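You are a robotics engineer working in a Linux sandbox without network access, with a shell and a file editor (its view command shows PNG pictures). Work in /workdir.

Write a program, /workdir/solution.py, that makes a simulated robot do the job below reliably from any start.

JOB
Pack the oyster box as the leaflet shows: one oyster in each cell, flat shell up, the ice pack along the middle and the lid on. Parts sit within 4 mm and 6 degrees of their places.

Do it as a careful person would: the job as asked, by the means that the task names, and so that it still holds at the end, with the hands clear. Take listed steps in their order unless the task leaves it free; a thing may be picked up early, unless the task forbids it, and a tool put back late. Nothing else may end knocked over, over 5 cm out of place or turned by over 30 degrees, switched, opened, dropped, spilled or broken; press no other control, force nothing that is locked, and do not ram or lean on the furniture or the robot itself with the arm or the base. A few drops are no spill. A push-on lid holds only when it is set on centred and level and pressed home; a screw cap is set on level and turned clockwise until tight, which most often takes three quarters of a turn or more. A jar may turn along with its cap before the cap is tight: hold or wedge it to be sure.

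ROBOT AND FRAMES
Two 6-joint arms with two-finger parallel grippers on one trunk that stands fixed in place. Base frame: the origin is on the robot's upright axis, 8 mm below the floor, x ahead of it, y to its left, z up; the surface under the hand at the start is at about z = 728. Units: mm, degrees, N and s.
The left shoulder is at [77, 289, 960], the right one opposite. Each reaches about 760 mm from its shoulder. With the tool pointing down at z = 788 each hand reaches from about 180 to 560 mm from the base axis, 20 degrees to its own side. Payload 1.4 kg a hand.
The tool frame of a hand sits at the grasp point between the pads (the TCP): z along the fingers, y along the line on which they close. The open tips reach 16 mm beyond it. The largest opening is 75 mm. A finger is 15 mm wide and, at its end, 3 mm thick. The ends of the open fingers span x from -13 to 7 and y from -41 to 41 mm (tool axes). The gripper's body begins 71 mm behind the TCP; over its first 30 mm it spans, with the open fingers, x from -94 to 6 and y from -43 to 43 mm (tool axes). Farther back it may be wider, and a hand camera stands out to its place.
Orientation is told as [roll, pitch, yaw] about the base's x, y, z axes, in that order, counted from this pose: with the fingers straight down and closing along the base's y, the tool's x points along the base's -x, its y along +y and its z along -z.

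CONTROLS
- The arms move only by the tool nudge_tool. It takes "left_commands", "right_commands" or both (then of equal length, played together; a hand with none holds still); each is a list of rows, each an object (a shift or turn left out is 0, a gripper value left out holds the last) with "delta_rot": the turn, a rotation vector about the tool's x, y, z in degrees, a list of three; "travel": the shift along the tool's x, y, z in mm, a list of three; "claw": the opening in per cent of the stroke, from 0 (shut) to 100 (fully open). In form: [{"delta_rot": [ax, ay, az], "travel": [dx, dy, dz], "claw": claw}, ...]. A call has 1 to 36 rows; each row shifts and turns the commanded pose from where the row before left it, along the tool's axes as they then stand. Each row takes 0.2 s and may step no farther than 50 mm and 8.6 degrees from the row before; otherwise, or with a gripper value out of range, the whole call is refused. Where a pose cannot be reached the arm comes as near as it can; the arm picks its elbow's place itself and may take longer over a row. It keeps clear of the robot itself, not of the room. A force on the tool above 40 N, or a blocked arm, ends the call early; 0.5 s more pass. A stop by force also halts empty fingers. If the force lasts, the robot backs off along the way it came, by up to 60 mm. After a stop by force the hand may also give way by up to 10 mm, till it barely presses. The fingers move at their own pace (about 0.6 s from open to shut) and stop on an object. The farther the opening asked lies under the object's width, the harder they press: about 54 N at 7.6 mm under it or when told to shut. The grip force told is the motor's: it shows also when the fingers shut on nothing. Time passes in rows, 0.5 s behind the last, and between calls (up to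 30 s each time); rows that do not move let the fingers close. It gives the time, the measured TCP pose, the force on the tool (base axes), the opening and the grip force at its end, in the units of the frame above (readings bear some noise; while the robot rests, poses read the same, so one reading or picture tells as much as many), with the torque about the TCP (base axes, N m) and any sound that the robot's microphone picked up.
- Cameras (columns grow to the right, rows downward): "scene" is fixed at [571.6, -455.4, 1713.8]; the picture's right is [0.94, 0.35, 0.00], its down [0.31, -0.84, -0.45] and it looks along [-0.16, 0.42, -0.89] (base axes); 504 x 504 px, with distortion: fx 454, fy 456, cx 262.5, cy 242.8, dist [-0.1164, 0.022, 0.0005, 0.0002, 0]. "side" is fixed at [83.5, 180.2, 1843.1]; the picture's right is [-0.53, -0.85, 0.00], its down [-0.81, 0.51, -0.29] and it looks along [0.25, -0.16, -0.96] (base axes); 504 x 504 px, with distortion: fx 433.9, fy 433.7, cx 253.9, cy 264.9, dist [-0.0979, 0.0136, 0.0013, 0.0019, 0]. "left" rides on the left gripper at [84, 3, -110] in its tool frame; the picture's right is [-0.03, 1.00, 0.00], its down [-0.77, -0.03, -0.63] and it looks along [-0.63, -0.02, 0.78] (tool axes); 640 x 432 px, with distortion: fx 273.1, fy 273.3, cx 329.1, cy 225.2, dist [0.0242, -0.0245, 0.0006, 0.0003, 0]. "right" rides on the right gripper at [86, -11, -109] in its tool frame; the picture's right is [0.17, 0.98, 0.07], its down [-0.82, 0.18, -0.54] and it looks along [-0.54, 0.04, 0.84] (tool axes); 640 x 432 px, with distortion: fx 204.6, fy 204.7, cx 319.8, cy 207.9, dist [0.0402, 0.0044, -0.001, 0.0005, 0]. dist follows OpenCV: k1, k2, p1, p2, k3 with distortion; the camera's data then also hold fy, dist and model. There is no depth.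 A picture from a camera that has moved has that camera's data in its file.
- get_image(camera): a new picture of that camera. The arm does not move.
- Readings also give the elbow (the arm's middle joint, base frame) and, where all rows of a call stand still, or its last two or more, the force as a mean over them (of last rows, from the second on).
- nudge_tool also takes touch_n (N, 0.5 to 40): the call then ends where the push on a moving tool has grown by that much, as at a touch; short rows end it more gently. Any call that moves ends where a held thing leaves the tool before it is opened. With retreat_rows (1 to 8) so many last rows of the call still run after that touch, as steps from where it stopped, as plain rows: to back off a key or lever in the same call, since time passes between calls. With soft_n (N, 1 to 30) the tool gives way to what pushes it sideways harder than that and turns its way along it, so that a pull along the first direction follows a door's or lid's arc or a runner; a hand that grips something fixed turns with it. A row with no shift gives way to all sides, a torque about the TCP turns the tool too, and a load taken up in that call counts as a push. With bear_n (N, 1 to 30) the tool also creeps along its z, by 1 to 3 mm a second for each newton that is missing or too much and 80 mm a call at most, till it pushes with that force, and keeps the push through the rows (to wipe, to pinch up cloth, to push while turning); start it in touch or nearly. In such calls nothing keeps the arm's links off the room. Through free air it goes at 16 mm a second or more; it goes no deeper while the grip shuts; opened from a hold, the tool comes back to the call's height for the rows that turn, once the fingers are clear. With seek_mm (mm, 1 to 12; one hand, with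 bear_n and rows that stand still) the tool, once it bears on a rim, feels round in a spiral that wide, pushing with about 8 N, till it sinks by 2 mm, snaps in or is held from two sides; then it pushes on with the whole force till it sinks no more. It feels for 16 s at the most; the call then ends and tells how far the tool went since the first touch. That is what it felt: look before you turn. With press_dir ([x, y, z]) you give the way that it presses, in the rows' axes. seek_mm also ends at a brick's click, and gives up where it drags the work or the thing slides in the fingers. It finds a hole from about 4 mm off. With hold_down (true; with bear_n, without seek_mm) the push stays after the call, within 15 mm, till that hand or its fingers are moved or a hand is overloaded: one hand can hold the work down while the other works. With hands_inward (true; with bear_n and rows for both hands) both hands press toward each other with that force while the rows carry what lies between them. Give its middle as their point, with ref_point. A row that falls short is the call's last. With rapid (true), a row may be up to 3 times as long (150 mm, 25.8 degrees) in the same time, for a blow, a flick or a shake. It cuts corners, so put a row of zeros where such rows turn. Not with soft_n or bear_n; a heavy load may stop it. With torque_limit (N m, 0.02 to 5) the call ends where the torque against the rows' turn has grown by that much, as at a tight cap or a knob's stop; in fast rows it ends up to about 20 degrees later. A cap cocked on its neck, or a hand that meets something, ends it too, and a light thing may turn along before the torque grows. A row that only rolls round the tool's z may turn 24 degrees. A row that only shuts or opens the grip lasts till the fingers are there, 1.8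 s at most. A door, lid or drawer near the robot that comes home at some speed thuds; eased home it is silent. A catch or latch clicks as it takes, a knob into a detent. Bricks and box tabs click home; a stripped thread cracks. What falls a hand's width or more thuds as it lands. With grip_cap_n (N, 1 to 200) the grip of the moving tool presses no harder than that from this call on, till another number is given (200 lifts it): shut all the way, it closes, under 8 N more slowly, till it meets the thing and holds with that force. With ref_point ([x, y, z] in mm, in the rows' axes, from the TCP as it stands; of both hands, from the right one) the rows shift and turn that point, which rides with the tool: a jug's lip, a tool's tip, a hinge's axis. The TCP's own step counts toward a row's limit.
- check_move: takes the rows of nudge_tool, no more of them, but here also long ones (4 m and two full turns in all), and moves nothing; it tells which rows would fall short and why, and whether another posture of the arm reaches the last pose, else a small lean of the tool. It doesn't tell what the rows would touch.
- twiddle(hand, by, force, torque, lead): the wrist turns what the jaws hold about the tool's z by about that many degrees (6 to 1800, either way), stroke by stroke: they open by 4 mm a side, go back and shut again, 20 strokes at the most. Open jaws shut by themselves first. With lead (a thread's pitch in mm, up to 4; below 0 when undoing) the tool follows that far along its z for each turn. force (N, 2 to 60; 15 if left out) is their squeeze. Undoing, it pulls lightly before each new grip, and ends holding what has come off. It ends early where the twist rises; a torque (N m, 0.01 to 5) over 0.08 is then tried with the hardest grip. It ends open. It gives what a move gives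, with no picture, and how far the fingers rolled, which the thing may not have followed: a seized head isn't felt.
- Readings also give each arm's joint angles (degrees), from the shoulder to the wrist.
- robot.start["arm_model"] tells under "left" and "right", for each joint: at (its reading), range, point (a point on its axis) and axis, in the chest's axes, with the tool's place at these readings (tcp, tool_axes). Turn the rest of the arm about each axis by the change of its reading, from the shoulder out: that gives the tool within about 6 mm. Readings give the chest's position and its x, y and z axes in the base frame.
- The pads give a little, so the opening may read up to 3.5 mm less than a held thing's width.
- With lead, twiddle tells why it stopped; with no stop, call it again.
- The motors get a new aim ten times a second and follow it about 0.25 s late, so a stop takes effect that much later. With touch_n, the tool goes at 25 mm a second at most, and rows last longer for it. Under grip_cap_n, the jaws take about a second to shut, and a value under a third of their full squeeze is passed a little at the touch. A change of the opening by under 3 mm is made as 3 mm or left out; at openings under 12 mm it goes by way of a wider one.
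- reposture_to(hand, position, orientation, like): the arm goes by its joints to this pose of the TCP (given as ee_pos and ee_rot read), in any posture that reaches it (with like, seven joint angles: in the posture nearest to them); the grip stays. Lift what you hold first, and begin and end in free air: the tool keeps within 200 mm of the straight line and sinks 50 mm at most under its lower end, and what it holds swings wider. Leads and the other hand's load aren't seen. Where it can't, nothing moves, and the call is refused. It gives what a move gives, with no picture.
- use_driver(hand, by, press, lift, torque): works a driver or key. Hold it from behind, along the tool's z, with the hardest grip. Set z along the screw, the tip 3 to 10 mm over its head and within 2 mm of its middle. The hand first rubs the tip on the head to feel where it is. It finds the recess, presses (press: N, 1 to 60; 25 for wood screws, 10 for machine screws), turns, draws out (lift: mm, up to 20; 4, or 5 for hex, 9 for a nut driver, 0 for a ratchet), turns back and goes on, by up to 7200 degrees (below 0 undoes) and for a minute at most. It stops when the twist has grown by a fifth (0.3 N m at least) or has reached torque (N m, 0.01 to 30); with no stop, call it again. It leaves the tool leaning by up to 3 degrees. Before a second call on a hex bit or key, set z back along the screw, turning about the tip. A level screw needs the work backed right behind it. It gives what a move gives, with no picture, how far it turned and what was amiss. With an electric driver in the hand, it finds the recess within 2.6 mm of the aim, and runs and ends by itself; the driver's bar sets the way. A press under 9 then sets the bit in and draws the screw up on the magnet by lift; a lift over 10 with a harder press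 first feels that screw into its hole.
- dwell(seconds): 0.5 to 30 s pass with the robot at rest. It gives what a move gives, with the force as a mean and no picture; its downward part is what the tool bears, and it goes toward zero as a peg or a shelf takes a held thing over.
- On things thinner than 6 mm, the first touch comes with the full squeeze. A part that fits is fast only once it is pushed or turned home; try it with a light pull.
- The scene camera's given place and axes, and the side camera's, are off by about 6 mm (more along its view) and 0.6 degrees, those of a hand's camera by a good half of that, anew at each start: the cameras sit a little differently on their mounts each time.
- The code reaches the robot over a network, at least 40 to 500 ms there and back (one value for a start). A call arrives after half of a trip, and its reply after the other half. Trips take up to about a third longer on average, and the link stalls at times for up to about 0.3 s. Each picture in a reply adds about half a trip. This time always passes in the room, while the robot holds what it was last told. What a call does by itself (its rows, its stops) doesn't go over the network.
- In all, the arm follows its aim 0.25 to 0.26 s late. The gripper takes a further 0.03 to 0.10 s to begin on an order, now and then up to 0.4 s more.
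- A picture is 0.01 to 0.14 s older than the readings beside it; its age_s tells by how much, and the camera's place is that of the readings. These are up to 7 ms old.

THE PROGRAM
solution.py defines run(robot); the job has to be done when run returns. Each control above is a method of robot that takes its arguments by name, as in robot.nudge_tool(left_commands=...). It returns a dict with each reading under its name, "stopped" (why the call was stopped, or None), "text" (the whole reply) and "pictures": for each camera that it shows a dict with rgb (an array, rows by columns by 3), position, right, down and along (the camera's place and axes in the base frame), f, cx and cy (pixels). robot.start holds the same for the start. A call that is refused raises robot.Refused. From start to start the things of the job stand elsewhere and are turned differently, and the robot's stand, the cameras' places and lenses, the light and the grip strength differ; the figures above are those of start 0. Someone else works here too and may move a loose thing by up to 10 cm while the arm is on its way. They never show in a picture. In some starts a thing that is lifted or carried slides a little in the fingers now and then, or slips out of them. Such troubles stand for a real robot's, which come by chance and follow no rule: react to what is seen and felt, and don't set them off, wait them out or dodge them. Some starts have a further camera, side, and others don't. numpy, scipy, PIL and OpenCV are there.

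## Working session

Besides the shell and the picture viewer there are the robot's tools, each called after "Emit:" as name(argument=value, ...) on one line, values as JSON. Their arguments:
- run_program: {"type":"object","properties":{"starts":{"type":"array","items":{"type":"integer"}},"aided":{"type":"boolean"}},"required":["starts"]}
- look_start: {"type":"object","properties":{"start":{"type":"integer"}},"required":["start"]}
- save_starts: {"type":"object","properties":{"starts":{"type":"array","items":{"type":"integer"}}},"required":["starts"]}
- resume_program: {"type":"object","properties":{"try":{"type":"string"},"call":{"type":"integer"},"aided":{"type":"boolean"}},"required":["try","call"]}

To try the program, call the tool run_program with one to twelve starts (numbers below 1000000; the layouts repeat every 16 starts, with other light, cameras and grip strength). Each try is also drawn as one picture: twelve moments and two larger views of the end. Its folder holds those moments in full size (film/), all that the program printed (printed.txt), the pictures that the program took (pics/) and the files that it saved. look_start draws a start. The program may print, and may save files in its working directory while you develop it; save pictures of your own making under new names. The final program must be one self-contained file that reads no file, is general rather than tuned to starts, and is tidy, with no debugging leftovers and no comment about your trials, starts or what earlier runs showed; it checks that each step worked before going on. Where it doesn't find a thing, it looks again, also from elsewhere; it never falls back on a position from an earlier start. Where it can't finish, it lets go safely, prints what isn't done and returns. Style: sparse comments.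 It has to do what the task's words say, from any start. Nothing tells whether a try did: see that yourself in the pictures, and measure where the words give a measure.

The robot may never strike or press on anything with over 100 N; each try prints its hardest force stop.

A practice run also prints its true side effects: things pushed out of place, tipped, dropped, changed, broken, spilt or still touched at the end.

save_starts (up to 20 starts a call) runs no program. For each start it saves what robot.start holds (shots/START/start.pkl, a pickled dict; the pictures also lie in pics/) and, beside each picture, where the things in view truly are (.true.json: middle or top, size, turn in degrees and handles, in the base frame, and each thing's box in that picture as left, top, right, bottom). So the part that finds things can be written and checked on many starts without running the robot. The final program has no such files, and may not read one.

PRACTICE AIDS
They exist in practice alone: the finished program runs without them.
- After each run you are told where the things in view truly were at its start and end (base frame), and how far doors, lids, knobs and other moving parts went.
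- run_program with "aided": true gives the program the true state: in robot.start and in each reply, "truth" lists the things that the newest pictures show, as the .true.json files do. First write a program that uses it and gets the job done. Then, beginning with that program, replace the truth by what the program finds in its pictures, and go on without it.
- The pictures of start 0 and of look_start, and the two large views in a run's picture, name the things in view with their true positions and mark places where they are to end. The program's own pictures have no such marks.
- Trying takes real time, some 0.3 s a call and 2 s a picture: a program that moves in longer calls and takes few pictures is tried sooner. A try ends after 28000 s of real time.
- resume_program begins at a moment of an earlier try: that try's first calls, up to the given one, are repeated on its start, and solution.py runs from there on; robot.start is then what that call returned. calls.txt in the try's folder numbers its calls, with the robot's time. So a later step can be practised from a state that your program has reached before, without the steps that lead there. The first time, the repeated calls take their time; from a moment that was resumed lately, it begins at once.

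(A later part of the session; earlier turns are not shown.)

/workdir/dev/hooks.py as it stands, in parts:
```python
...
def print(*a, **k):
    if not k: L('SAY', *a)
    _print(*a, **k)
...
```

```bash
cd /workdir/dev; export OMP_NUM_THREADS=1; cat > br.py <<'E'
import glob,re,numpy as np,sys
np.set_printoptions(precision=2,suppress=True,linewidth=200)
R=[]
for f in sorted(glob.glob('/workdir/runs/'+sys.argv[1]+'_start*/out.txt')):
    rel=None;n=0
    for l in open(f):
        if 'GRIP' in l:n=0;g=l
        if ' height ' in l:n+=1
        if 'RELEASE' in l:rel=np.array(re.findall(r'-?[\d.]+',l.split('[')[1]),float);A=None
        elif rel is not None and 'align#' in l and sys.argv[2] in l and A is None:A=np.array(re.findall(r'-?[\d.]+',l.split('[')[1]),float)
        elif rel is not None and l.rstrip().endswith('ck'):
            if A is not None and sys.argv[2] in g and 'lean' in seen:R.append(np.r_[rel,A[[0,1,5]],n-1])
            rel=None
        if 'GRIP' in l:seen=''if sys.argv[2]=='oyster' else 'lean'
        if ' lean ' in l:seen='lean'
R=np.array(R);print(len(R));print('rms',np.sqrt((R**2).mean(0)));print('mean',R.mean(0))
e=np.hypot(*R[:,:2].T);fin=np.hypot(*(R[:,:2]+R[:,6:8]).T);print('release pct',np.percentile(e,[50,80,90,97]),'final',np.percentile(fin,[50,80,90,97]),'rounds',np.bincount(R[:,-1].astype(int)))
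X=np.c_[R[:,:6],np.ones(len(R))];ok=np.hypot(*R[:,6:8].T)<4
for k in 6,7:c=np.linalg.lstsq(X[ok],R[ok,k],rcond=None)[0];print(c,(X@c-R[:,k])[ok].std())
print(R[fin>2.5])
E
python3 br.py '02[1-5]' oyster
```

```text
158
rms [1.03 0.76 0.97 0.98 0.85 0.46 1.52 0.84 0.83 2.44]
mean [ 0.16  0.09 -0.04  0.05 -0.04 -0.07 -0.06 -0.14  0.06  2.1 ]
release pct [0.88 1.22 1.68 2.73] final [1.44 2.3  2.84 4.29] rounds [ 0 74 29 24 27  4]
[-0.01  0.09  0.25 -0.07  0.28  0.21 -0.04] 1.1649873114745593
[ 0.01 -0.28  0.04  0.08 -0.07  0.24 -0.06] 0.6805123969338432
[[ 0.   2.6  1.5  0.8  0.  -1.6 -3.8 -3.4  1.9  4. ]
 [ 1.1 -0.3  0.3  2.1 -0.4 -0.   1.7  0.4  0.4  2. ]
 [-0.6  0.8  0.7 -1.5  0.2  0.2  7.8 -2.3  0.5  1. ]
 [ 2.6 -1.4  1.6  0.1  1.5 -0.7  1.1  0.1  0.6  4. ]
 [ 5.4 -2.  -0.3 -0.4 -0.9 -0.1 -1.  -1.2 -1.2  4. ]
 [ 5.3  0.6  0.6 -1.4 -3.9 -0.5 -1.3  0.8  0.5  4. ]
 [ 3.7 -0.  -1.1  0.3 -0.9 -0.3 -1.1  0.2  0.6  4. ]
 [-0.8 -0.5 -1.   1.7  0.2 -0.5 -1.9  0.5  0.7  1. ]
 [ 0.3 -1.   0.7 -2.4  0.6  0.3  2.9  0.6 -1.4  4. ]
 [ 0.7  0.5 -0.1  1.   0.3 -0.   2.5  0.3  0.8  2. ]
 [-1.9 -0.9 -2.1  0.7 -0.1 -0.2 -4.2  0.7 -1.   4. ]
 [ 0.2  0.9 -0.4 -0.3  0.7  1.7 -2.4  0.6 -0.6  1. ]
 [ 0.9  0.8  1.7  0.1 -0.8  0.1  3.5 -0.5  1.   3. ]
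 [ 0.1  0.8 -0.4 -0.  -0.2 -0.1  4.6 -0.6 -3.8  3. ]
 [ 0.6  0.1 -0.4 -2.   0.4  0.9  1.9  0.9 -2.6  1. ]
 [-0.9 -1.  -0.1  0.7 -0.5 -0.5 -1.5 -0.7 -0.   2. ]
 [ 0.7  0.4 -0.9  0.  -0.4 -0.  -4.4 -0.6 -1.3  1. ]
 [-1.3 -0.1 -1.  -0.4  0.4 -0.5 -1.2 -0.4  0.8  2. ]
 [-0.9  0.1 -1.1 -0.1 -0.1 -0.1 -1.7 -0.6  0.8  3. ]
 [ 0.4 -0.1 -0.2 -0.1 -0.5 -0.2 -3.1  0.2  0.3  2. ]
 [ 0.5 -0.7 -1.3  0.1  0.1  0.3  2.   1.3 -1.1  3. ]
 [-1.4 -1.8 -1.5  1.6 -0.2 -0.1 -2.7  1.2 -0.2  5. ]
 [ 0.4 -0.  -2.3 -0.1 -0.1 -0.2  3.   0.2  1.3  3. ]
 [ 0.7 -0.4 -0.1 -0.3  0.1  0.1  2.2 -0.4  2.1  1. ]
 [ 1.3  2.   1.9  0.3 -0.6 -0.   0.7  0.6  0.9  5. ]]
```

```bash
cd /workdir; wc -l src/*.py; cat src/09_job.py
```

```text
   238 src/01_base.py
   163 src/02_models.py
    91 src/03_view.py
   220 src/04_fit.py
   121 src/05_calibrate.py
   281 src/06_search.py
   215 src/07_arm.py
   366 src/08_plan.py
   587 src/09_job.py
  2282 total


# ---------------------------------------------------------------- the job

# Poses of the left hand (place, roll, pitch, yaw) for the first look around; the right hand's are their counterparts.
SURVEY = [(300, 150, 980, 0, 0, 0), (420, 130, 930, 0, -20, -10), (380, 160, 900, 0, 0, -100),
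          (400, 420, 880, -15, 0, -90), (350, 520, 900, -15, -15, -25), (330, 520, 900, 0, -10, 20),
          (300, 500, 930, 0, 0, 120), (400, 350, 900, 15, 0, 100), (450, 380, 900, 0, -25, 0),
          (320, 350, 900, 0, 8, 0), (430, 250, 870, 20, -5, -30), (350, 120, 900, 10, 0, 65)]
DOUBT_IN_HAND = {"long divider": (1.5, 0.6, 1.2, 0.6, 1.5, 0.5), "short divider": (1.5, 0.6, 1.2, 0.6, 1.5, 0.5),
                 "oyster": (2.5, 1.5, 1, 0.8, 0.8, 3), "ice pack": (2, 1, 1, 2, 1, 1), "lid": (2, 1, 1, 0.6, 1, 0.6)}
DOUBT_SLID = (5, 0.7, 4, 0.7, 7, 0.7)
DOUBT_OF_VIEW = (1, 1, 1, 0.25, 0.25, 0.25)
PATIENCE = 6
# The leaflet's steps: what goes in, where, how high, and the sets of turns to choose from.
STEPS = [("long divider", [(0, 0)], FLOOR, [(0, 180)]),
         ("short divider", [(-41, 0), (41, 0)], FLOOR, [(90, -90)]),
         ("oyster", CELLS, FLOOR, [(90,), (-90,)]),
         ("ice pack", [(0, 0)], DIVIDER_TOP, [(0, 180)]),
         ("lid", [(0, 0)], RIM - LID_PLUG, [(0, 180)])]


def drawn_back(hand):
    """The pose from which the open fingers come straight down round a thing."""
    return shift(*22 * unit(UP - hand[2, 1] * hand[:3, 1])) @ hand


class Errand:
    """A held part on its way to a place, which is given in the frame of the anchor."""

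    def __init__(self, leg, source, anchor):
        self.part, self.arm, self.source, self.anchor, self.watcher = leg.part, leg.arm, source, anchor, None
        self.to_box, self.origin, self.place = anchor is not TRUNK, leg.part.pose, inverse(anchor.pose) @ leg.goal
        self.holding, self.lean, self.tries = leg.holding, np.eye(4), 0
        self.old_place = inverse(source.pose) @ self.origin
        if source is not TRUNK:
            pitch, (x, y) = BLOCK_PITCH * source.scale, self.old_place[:2, 3]
            slot = shift(x, pitch * round(y / pitch), BLOCK_PLATE * source.scale)
            self.old_place = slot @ turn_z(180 * (self.old_place[0, 0] < 0))

    def turn_back(self):
        self.anchor, self.place, self.to_box, self.lean, self.watcher = self.source, self.old_place, False, np.eye(4), None

    @property
    def goal(self):
        return self.anchor.pose @ self.place

    @property
    def height(self):
        return (self.arm.pose - self.hand(0))[2, 3]

    def hand(self, height, x=0.0, y=0.0, yaw=0.0, pitch=0.0):
        """The hand's pose that holds the part so far off its place."""
        pose = self.goal @ from_twist((x, y, 0, 0, pitch, yaw)) @ self.lean
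        return self.arm.above(pose @ inverse(self.arm.held), height)

    def trace(self, offsets):
        self.arm.follow(self.arm.solve(np.array([self.hand(*offset) for offset in offsets])), touching=True)

    def wiggle(self, top, bottom, sway, count=30):
        """Lowers the part, swaying it in x, y and yaw, so that it finds its way in."""
        steps = np.arange(count + 1)
        sways = sway * np.sin(steps[:, None] * (1.05, 1.05, 0.63) + (1.57, 0, 0))
        sways *= ramp(np.minimum(steps, count - steps), 0, 3)[:, None]
        self.trace(np.c_[np.linspace(top, bottom, count + 1), sways])

    def expect_below(self, height):
        if self.height > height:
            raise Trouble(f"the {self.part.kind} caught on something")


class Job:
    def __init__(self, robot):
        self.arms, self.table = [Arm(robot, side) for side in SHOULDER], Table()
        self.planner = Planner(self.arms, self.table)
        self.part, self.errand, self.homes = None, None, {}
        self.left_to_do = [kind for kind, *_ in STEPS]

    # Looking

    def picture(self, arm):
        view = arm.picture()
        view.mask([arm.solids()[3], TRUNK] + self.planner.other(arm).solids()[:5])
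        return view

    def tour(self, arm):
        views = []
        for x, y, z, roll, pitch, yaw in SURVEY:
            if arm.side == "right":
                y, roll, yaw = 20 - 0.8 * y, -roll, -yaw
            q = backward(arm.side, shift(x, y, z) @ turn_z(yaw) @ turn_y(pitch) @ turn_x(roll) @ DOWN)
            arm.travel([np.clip(q, JOINT_LOW + 0.1, JOINT_HIGH - 0.1)], gap=STROKE)
            views.append(arm.picture())
        arm.travel([arm.home])
        trim_camera(arm, views)
        return views

    def survey(self):
        """Calibrates the arms and finds all things."""
        table = self.table
        table.parts = []
        for arm in self.arms:
            arm.resync()
        self.arms[1].travel([self.arms[1].home])
        views = self.tour(self.arms[0]) + self.tour(self.arms[1])
        calibration = Calibration(self.arms, views)
        for width in (20, 12, 8, 4, 2, 1, 0.7, 0.5, 0.5):
            calibration.step(width)
        table.find_lid(views)
        for kind in ("box", "ice pack", None):
            for width in (3, 2, 1.5, 1):
                calibration.step(width, table, table.parts)
            if kind:
                table.find(kind, views)
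        table.find_leaflet(views)
        dividers = table.find_dividers(views)
        table.find_oysters(views)
        oysters = table.every("oyster")
        views += self.look(self.arms[:1], dividers, 3, views)
        views += self.look(self.arms[:1], table.parts[:2], 1, views, stretched=True)
        views += self.look(self.arms[1:], oysters, 1, views, stretched=True)
        for part in oysters + 2 * table.every("ice pack"):
            views += self.look(self.arms[1:], [part], 1, views)
        calibration = Calibration(self.arms, views)
        for width in (12, 8, 5, 4, 3, 2, 1.5, 1, 0.7, 0.6, 0.6):
            calibration.step(width, table, table.parts[:3] * (width < 4))
        table.add_dividers(views)
        table.study_oysters(views)
        table.find_pan(views, np.array([part.middle for part in oysters]))
        table.surely_top = np.vstack([part.corners for part in table.parts])
        self.homes = {part: part.pose for part in table.every("block") + table.every("box")}

    def look(self, arms, parts, count, known=(), stretched=False):
        views = []
        for _ in range(count):
            arm, q = self.planner.viewpoint(arms, parts, [*known, *views], stretched=stretched)
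            self.move(arm, q, STROKE)
            views.append(self.picture(arm))
        return views

    def riders(self, part):
        return [rider for rider in self.table.riders(part) if all(rider is not arm.load for arm in self.arms)]

    def confirm(self, part, views, doubt=None):
        """Corrects the pose of a standing part from these views. A divider's block goes along with it."""
        riders, block = self.riders(part), self.table.the("block")
        doubt = doubt or level(4, 3, 120 / part.shape.radius, 0.3)
        twin, fit = fit_twice(part, part.pose, views, self.table.without(part, *riders), doubt, riders)
        if not convincing(part, fit):
            raise Trouble(f"the {part.kind} is not where it was")
        if "divider" in part.kind and part in self.riders(block):
            riders = [other for other in (block, *self.riders(block)) if other is not part]
        part.move(twin.pose, riders)

    def sight(self, holder, views):
        """Finds the box or the block as it stands to the first view's camera, and fits the other views to it."""
        riders = self.riders(holder)
        holder.move(levelled(holder.pose, self.table.height), riders)
        self.confirm(holder, views, level(4, 4, 0.8, 1.8, 0.2))
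        first = views[0].pose
        if len(views) > 1:
            for view in views:
                register(view, [holder, *riders], self.table.parts, DOUBT_OF_VIEW)
            change = first @ inverse(views[0].pose)
            holder.move(change @ holder.pose, riders)
            for view in views:
                view.pose = change @ view.pose

    def inspect(self, errand, strict=True):
        """Finds the held part and its place, as they stand to the hand."""
        part, arm = errand.part, errand.arm
        self.check_hold(arm)
        views = [self.picture(each) for each in (arm, errand.watcher) if each]
        part.pose = arm.pose @ arm.held
        if errand.anchor is not TRUNK:
            self.sight(errand.anchor, views)
        scene = self.table.without(part)
        twin, fit = fit_twin(part, part.pose, views, scene, DOUBT_IN_HAND[part.kind], 40)
        slid, slid_fit = fit_twin(part, (twin if convincing(part, fit) else part).pose, views, scene, DOUBT_SLID, 150)
        if slid_fit.share > fit.share + (0.045 if "divider" in part.kind else 0.07):
            twin, fit = slid, slid_fit
        if convincing(part, fit):
            part.pose, arm.held = twin.pose, inverse(arm.pose) @ twin.pose
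        elif strict and fit.length > 25:
            raise Trouble(f"the {part.kind} is not in the fingers as it was")

    def locate(self, part):
        """Looks at a part, and for it if it is no longer there; tells whether it was found."""
        arms, views, riders = [arm for arm in self.arms if not arm.load], [], self.riders(part)
        for least in (1, 1, 0) if part.pattern else (0.85, 0.8, 0):
            views += self.look(arms, [part], 2, views)
            twin, fit = self.table.search(part, riders, views)
            if fit.share > least and convincing(twin, fit):
                part.move(twin.pose, riders)
                return True
        return False

    # Moving

    def move(self, arm, q, gap=None):
        other = self.planner.other(arm)
        if joint_room(q) < 0:
            raise Trouble(f"the {arm.side} arm does not reach there")
        if not other.load:
            self.park(other)
        arm.travel(self.planner.route(arm, q, gap), 30 if arm.load else 40, gap)

    def park(self, arm):
        if np.abs(arm.q - arm.home).max() > 5:
            other = self.planner.other(arm)
            try:
                way = self.planner.route(arm, arm.home)
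            except Trouble:
                other.travel(self.planner.route(other, other.home))
                way = self.planner.route(arm, arm.home)
            arm.travel(way)

    def lose(self, arm):
        """Takes it that what the hand held lies beneath it now."""
        part, arm.load = arm.load, None
        part.pose = self.table.lacking(part, *self.riders(part)).set_down(part, arm.pose @ arm.held)

    def check_hold(self, arm):
        kind = arm.load.kind
        width = GRIPS[kind].width * self.table.scale
        if not max(1, 0.8 * width - 4) < arm.gap < 1.1 * width + 0.4:
            self.lose(arm)
            raise Trouble(f"the {kind} is not in the fingers")

    def grip(self, leg):
        part, arm = leg.part, leg.arm
        self.part = part
        hand = part.pose @ leg.taking
        self.move(arm, arm.solve(arm.above(hand, self.planner.headroom(part, hand))), STROKE)
        views = [self.picture(arm)]
        self.confirm(part, views)
        part.failed_grasps += (leg.taking,)
        hand = part.pose @ leg.taking
        arm.steer(arm.above(drawn_back(hand), 0), gap=self.planner.opening(arm, part, hand))
        arm.expect_down_at(drawn_back(hand), 11)
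        self.confirm(part, views + [self.picture(arm)])
        hand = part.pose @ leg.taking
        arm.settle(arm.above(drawn_back(hand), 0), 2.8, 2)
        arm.settle(hand, 1.5, 7)
        arm.expect_down_at(hand, 5)
        x, _, z = (inverse(arm.pose) @ hand)[:3, 3]
        arm.set_gap(0)
        arm.load, arm.held = part, shift(x, 0, z) @ inverse(leg.holding)
        self.check_hold(arm)
        part.failed_grasps = ()

    def release(self, arm):
        part, arm.load = arm.load, None
        gap = self.planner.opening(arm, part, arm.pose)
        for _ in range(3):
            if arm.loosen(gap):
                break
            arm.steer(arm.above(arm.pose, 3), touching=True)
        else:
            arm.set_gap(gap)
        hand = arm.pose
        arm.steer(arm.above(drawn_back(hand), 0), 5, touching=True)
        arm.steer(arm.above(hand, self.planner.headroom(part, hand)), 12)
        arm.set_gap(STROKE)

    def slide(self, leg):
        part, arm, riders = leg.part, leg.arm, self.riders(leg.part)
        self.grip(leg)
        try:
            arm.steer(leg.goal @ inverse(arm.held), 5, touching=True)
        finally:
            part.move(levelled(arm.pose @ arm.held, self.table.height), riders)
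            self.release(arm)
        self.confirm(part, [self.picture(arm)])
        part.move(levelled(part.pose, self.table.height), riders)

    def roll_upright(self, oyster):
        self.part = oyster
        arm, (first, last) = self.planner.stroke(oyster)
        self.move(arm, arm.solve(arm.above(first, self.planner.headroom(oyster, first))), 4)
        for pose in first, last, arm.above(last, self.planner.headroom(oyster, last)):
            arm.steer(pose, 4, touching=True)
        self.find_again(oyster)

    def find_again(self, oyster):
        oyster.pose = self.table.lacking(oyster).set_down(oyster, oyster.pose)
        if not self.locate(oyster):
            raise Trouble("the oyster rolled away")

    def pick(self, leg):
        self.grip(leg)
        leg.arm.steer(self.planner.lift(leg.arm), touching=True)
        self.check_hold(leg.arm)

    def slot_in(self, errand):
        """Dips one end of a divider into the box and leans it on the wall, so that the other end clears the rim."""
        part, arm, scale = errand.part, errand.arm, self.table.scale
        rim, dip = (RIM - FLOOR) * scale, 8 / part.shape.high[0] / DEG
        dipped = raised(errand.goal @ [turn_y(dip), turn_y(-dip)] @ inverse(arm.held), rim)
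        end = (1, -1)[joint_room(arm.solve(dipped)).argmax()]
        arm.settle(errand.hand(rim + 12, -5 * end, pitch=dip * end), 2, 4)
        arm.steer(errand.hand(rim, -5 * end, pitch=dip * end), 4)
        stops = (rim, -5, dip), (rim, 5, dip), (rim - 9, 10, 0.4 * dip), (rim - 15, 9, 0)
        errand.trace([(height, x * end, 0, 0, pitch * end) for a, b in zip(stops, stops[1:])
                      for height, x, pitch in np.linspace(a, b, 7)[1:]])
        errand.expect_below(rim - 7)
        if not self.hangs_level(errand):
            raise Trouble(f"one end of the {part.kind} caught on the rim")
        for sway in (0, 2, 0.8), (0, 3, 1.3), (0, 3.5, 1.8):
            arm.settle(errand.hand(43 * scale), 1.7, 2, touching=True)
            errand.wiggle(41 * scale, 24 * scale, sway)
            if self.hangs_level(errand) and errand.height < 31 * scale:
                break
        else:
            raise Trouble(f"the {part.kind} does not find its slots")
        errand.wiggle(24 * scale, -2, (0, 1, 0.4), 14)
        errand.expect_below(18 * scale)
        for _ in range(3):
            arm.press(-8 * UP)
            self.inspect(errand, strict=False)
            if errand.height < 3 and abs(part.pose[2, 0]) < 2 * DEG:
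                return
            self.shift_grip(errand)
        raise Trouble(f"the {part.kind} does not go down to the bottom")

    def shift_grip(self, errand):
        """Lets a divider that stands in its slots settle, and takes it anew."""
        arm = errand.arm
        arm.set_gap(16)
        arm.steer(arm.above(arm.pose, 4), touching=True)
        for height in 9, 0:
            arm.steer(arm.above(errand.goal @ errand.holding, height), 4, touching=True)
        arm.set_gap(0)
        arm.held = inverse(errand.holding)

    def hangs_level(self, errand):
        self.inspect(errand)
        return abs(errand.part.pose[2, 0]) < 2.5 * DEG

    def ease_in(self, errand, depth, sway):
        """Lowers a part into a shallow seat."""
        arm, depth = errand.arm, depth * self.table.scale
        arm.steer(errand.hand(depth + 5), 4)
        self.inspect(errand)
        arm.settle(errand.hand(depth + 4), 1, 6)
        errand.wiggle(depth + 2, -4, sway)

    def stand_in_block(self, errand):
        for offset in 0, 1.2, -1.2:
            errand.place = errand.old_place @ shift(y=offset)
            self.ease_in(errand, BLOCK_TOP - BLOCK_PLATE + 3, (0, 1, 0.4))
            if errand.height < 4:
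                return
        raise Trouble(f"the {errand.part.kind} does not go back into the block")

    def lay_down(self, errand):
        arm = errand.arm
        arm.steer(errand.hand(self.planner.rise(errand.goal) - 9))
        arm.steer(errand.hand(14), 6)
        errand.expect_below(22)
        self.inspect(errand)
        offset = np.zeros(3)
        for tolerance in 1.2, 1.4, 1.6, 2, 2.4:
            arm.settle(errand.hand(10, *offset), 1.5, 3)
            arm.steer(errand.hand(-1.5, *offset), 3, touching=True)
            if errand.height > 2:
                arm.steer(errand.hand(-5, *offset), 3, touching=True)
            errand.expect_below(6)
            self.inspect(errand, strict=False)
            miss = to_twist(inverse(errand.goal) @ errand.part.pose)[[0, 1, 5]]
            if not errand.to_box or np.linalg.norm(miss * (1, 1, 0.5)) < tolerance:
                break
            offset = np.clip(offset - 0.5 * miss, -3, 3)

    def hold_suits(self, errand):
        """Whether the part, as it now sits in the fingers, can be brought into its place."""
        arm = errand.arm
        if errand.part.kind == "oyster":
            errand.lean, space = self.planner.lean(arm, errand.goal)
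            return space > -3.5
        height = 50 if "divider" in errand.part.kind else 10
        return difference(errand.hand(height) @ arm.held, errand.goal)[1] < 2.5

    def put(self, errand):
        part, arm, box = errand.part, errand.arm, self.table.the("box")
        may_turn_back = errand.to_box and not self.planner.in_box(errand.origin)
        errand.tries += 1
        if may_turn_back and errand.tries > 4:
            return self.put_back(errand)
        self.move(arm, arm.solve(errand.hand(self.planner.rise(errand.goal))))
        if overturned(errand.origin):
            return self.put_overturned(errand)
        if errand.to_box and part.kind != "oyster":
            part.pose = arm.pose @ arm.held
            errand.watcher, q = self.planner.viewpoint([self.planner.other(arm)], [part, box], [self.picture(arm)],
                                                       arm.solids(arm.solve(errand.hand(0))))
            self.move(errand.watcher, q, STROKE)
        self.inspect(errand)
        if errand.to_box and not self.hold_suits(errand) and may_turn_back:
            return self.put_back(errand)
        if "divider" in part.kind:
            return self.put_divider(errand)
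        if errand.to_box and part.kind == "lid":
            self.ease_in(errand, LID_PLUG, (2, 2, 0.5))
            arm.press(-28 * UP)
            errand.expect_below(4)
        else:
            self.lay_down(errand)
        part.pose = errand.goal @ levelled(inverse(errand.goal) @ arm.pose @ arm.held, 0)
        self.release(arm)
        views = [self.picture(each) for each in (arm, errand.watcher) if each]
        if errand.to_box:
            self.sight(box, views)
        self.confirm(part, views, level(3, 3, 120 / part.shape.radius, 0.5, 0.5))

    def put_divider(self, errand):
        if errand.to_box:
            self.slot_in(errand)
        else:
            self.stand_in_block(errand)
        errand.part.pose = errand.goal
        self.release(errand.arm)

    def put_overturned(self, errand):
        errand.arm.steer(errand.hand(1), 4, touching=True)
        errand.part.pose = errand.goal
        self.release(errand.arm)
        self.find_again(errand.part)

    def put_back(self, errand):
        errand.turn_back()
        self.put(errand)

    # Packing

    def misfit(self, part, slot):
        return misfit(part.pose, self.table.the("box").pose @ slot)

    def advance(self, parts, slots):
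        """Does the next carry toward these slots, or the slides that it needs; tells whether it did any."""
        block, box = self.table.the("block"), self.table.the("box")
        if all(arm.load is None for arm in self.arms):
            pairs = [(part, slot) for part, slot in self.planner.assignment(parts, slots)[1] if self.misfit(part, slot) > 0.75]
            if not pairs:
                return False
            if fallen := [part for part in parts if part.kind == "oyster" and lies_on_side(part.pose)]:
                self.roll_upright(fallen[0])
                return True
            leg = next(filter(None, (self.planner.carry(part, box.pose @ slot) for part, slot in pairs)), None)
            self.part = leg.part if leg else pairs[0][0]
            if (leg is None or leg.strain > 6) and self.bring_nearer(self.part):
                return True
            if leg is None and self.shift_box():
                return True
            if leg is None:
                raise Trouble(f"no hand can bring the {self.part.kind} to its place")
            source = block if "divider" in leg.part.kind and leg.part in self.riders(block) else TRUNK
            self.errand = Errand(leg, source, box if self.planner.in_box(leg.goal) else TRUNK)
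            self.pick(leg)
        self.put(self.errand)
        return True

    def bring_nearer(self, part):
        legs = self.planner.slides_into_reach(part)
        for leg in legs:
            self.slide(leg)
        return bool(legs)

    def shift_box(self):
        leg = self.planner.box_slide()
        if leg:
            self.slide(leg)
        return bool(leg)

    def prepare_box(self):
        box = self.table.the("box")
        if difference(box.pose, self.homes[box])[0] < 8:
            self.shift_box()

    def tidy_up(self):
        """Slides the block or the box back if it has come far from its place."""
        for part, home in self.homes.items():
            if np.any(np.greater(difference(part.pose, home), (43, 25))):
                goals = between(part.pose, home, 12, 8)[-3:]
                leg = self.planner.slide(part, goals, np.arange(3, 0, -1))
                if leg is None:
                    raise Trouble(f"the {part.kind} cannot be slid back")
                self.slide(leg)
                return True
        return False

    def lift_hands(self):
        for arm in self.arms:
            if arm.load and arm.gap < 1:
                self.lose(arm)
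            if not arm.load and arm.reading("gripper_force") > 5:
                arm.set_gap(arm.gap + 5)
            lowest = arm.pose @ arm.held if arm.load else raised(arm.pose, -30)
            floor = self.table.height + (RIM * self.table.scale + 14 if self.planner.in_box(lowest) else 35)
            if lowest[2, 3] < floor - 5:
                arm.steer(arm.above(arm.pose, floor - lowest[2, 3]), 5, touching=True)

    def recover(self):
        """Gets the hands clear and sees how things stand."""
        self.lift_hands()
        block, box = self.table.the("block"), self.table.the("box")
        at_block = self.part in self.riders(block) or self.errand and self.errand.anchor is block
        parts = [block] if at_block else [box] if self.errand else []
        if not any(arm.load for arm in self.arms):
            parts.append(self.part)
        for part in [part for part in parts if not self.locate(part)]:
            if not self.locate(part):
                raise Trouble(f"the {part.kind} was not found")
        for other in self.table.every("oyster"):
            if other is not self.part and other.clearance(self.part) < 3:
                self.locate(other)

    def persist(self, step, rounds):
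        """Repeats a step until it has nothing more to do, taking stock whenever it went wrong."""
        troubles = []
        for _ in range(rounds):
            try:
                if troubles and self.part:
                    self.recover()
                if not step():
                    return
                troubles = []
            except Trouble as trouble:
                troubles.append(str(trouble))
                if troubles.count(str(trouble)) > PATIENCE:
                    raise
                print(f"Trying again: {trouble}.")
        raise Trouble(troubles[-1] if troubles else f"the {self.part.kind} does not come to lie in its place")

    def attempt(self, step, rounds):
        """Like persist, for a step without which the packing can go on."""
        try:
            self.persist(step, rounds)
        except Trouble as trouble:
            print(f"Going on, though {trouble}.")
            self.lift_hands()

    def pack(self, kind, spots, height, turns):
        choices = [[[shift(*np.multiply((x, y, height), self.table.scale)) @ turn_z(yaw) for yaw in yaws]
                    for x, y in spots] for yaws in turns]
        parts = self.table.every(kind)
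        slots = min(choices, key=lambda slots: self.planner.assignment(parts, slots)[0])
        self.persist(lambda: self.advance(parts, slots), 7 + 3 * len(parts))
        self.left_to_do.remove(kind)
        if kind in ("short divider", "ice pack"):
            self.attempt(self.tidy_up, 6)

    def let_go(self, arm):
        """Takes a held part back to where it came from or, failing that, lowers it until it rests on something."""
        try:
            self.put_back(self.errand)
        except Trouble:
            while arm.load:
                hand = raised(arm.pose, -12)
                arm.steer(arm.above(hand, 0), 3, touching=True)
                if (arm.pose - hand)[2, 3] > 6:
                    arm.load.pose = arm.pose @ arm.held
                    self.release(arm)

    def withdraw(self):
        self.lift_hands()
        for arm in sorted(self.arms, key=lambda arm: arm.load is None):
            if arm.load:
                self.let_go(arm)
            self.park(arm)


def run(robot):
    job = Job(robot)
    try:
        job.persist(job.survey, 3)
        job.attempt(job.prepare_box, 3)
        for step in STEPS:
            job.pack(*step)
    except (Trouble, robot.Refused) as trouble:
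        print(f"Giving up: {trouble}. Not packed: {', '.join(job.left_to_do)}.")
    else:
        print("The box is packed and closed.")
    try:
        job.withdraw()
    except (Trouble, robot.Refused) as trouble:
        print(f"The hands may not be clear: {trouble}.")
```

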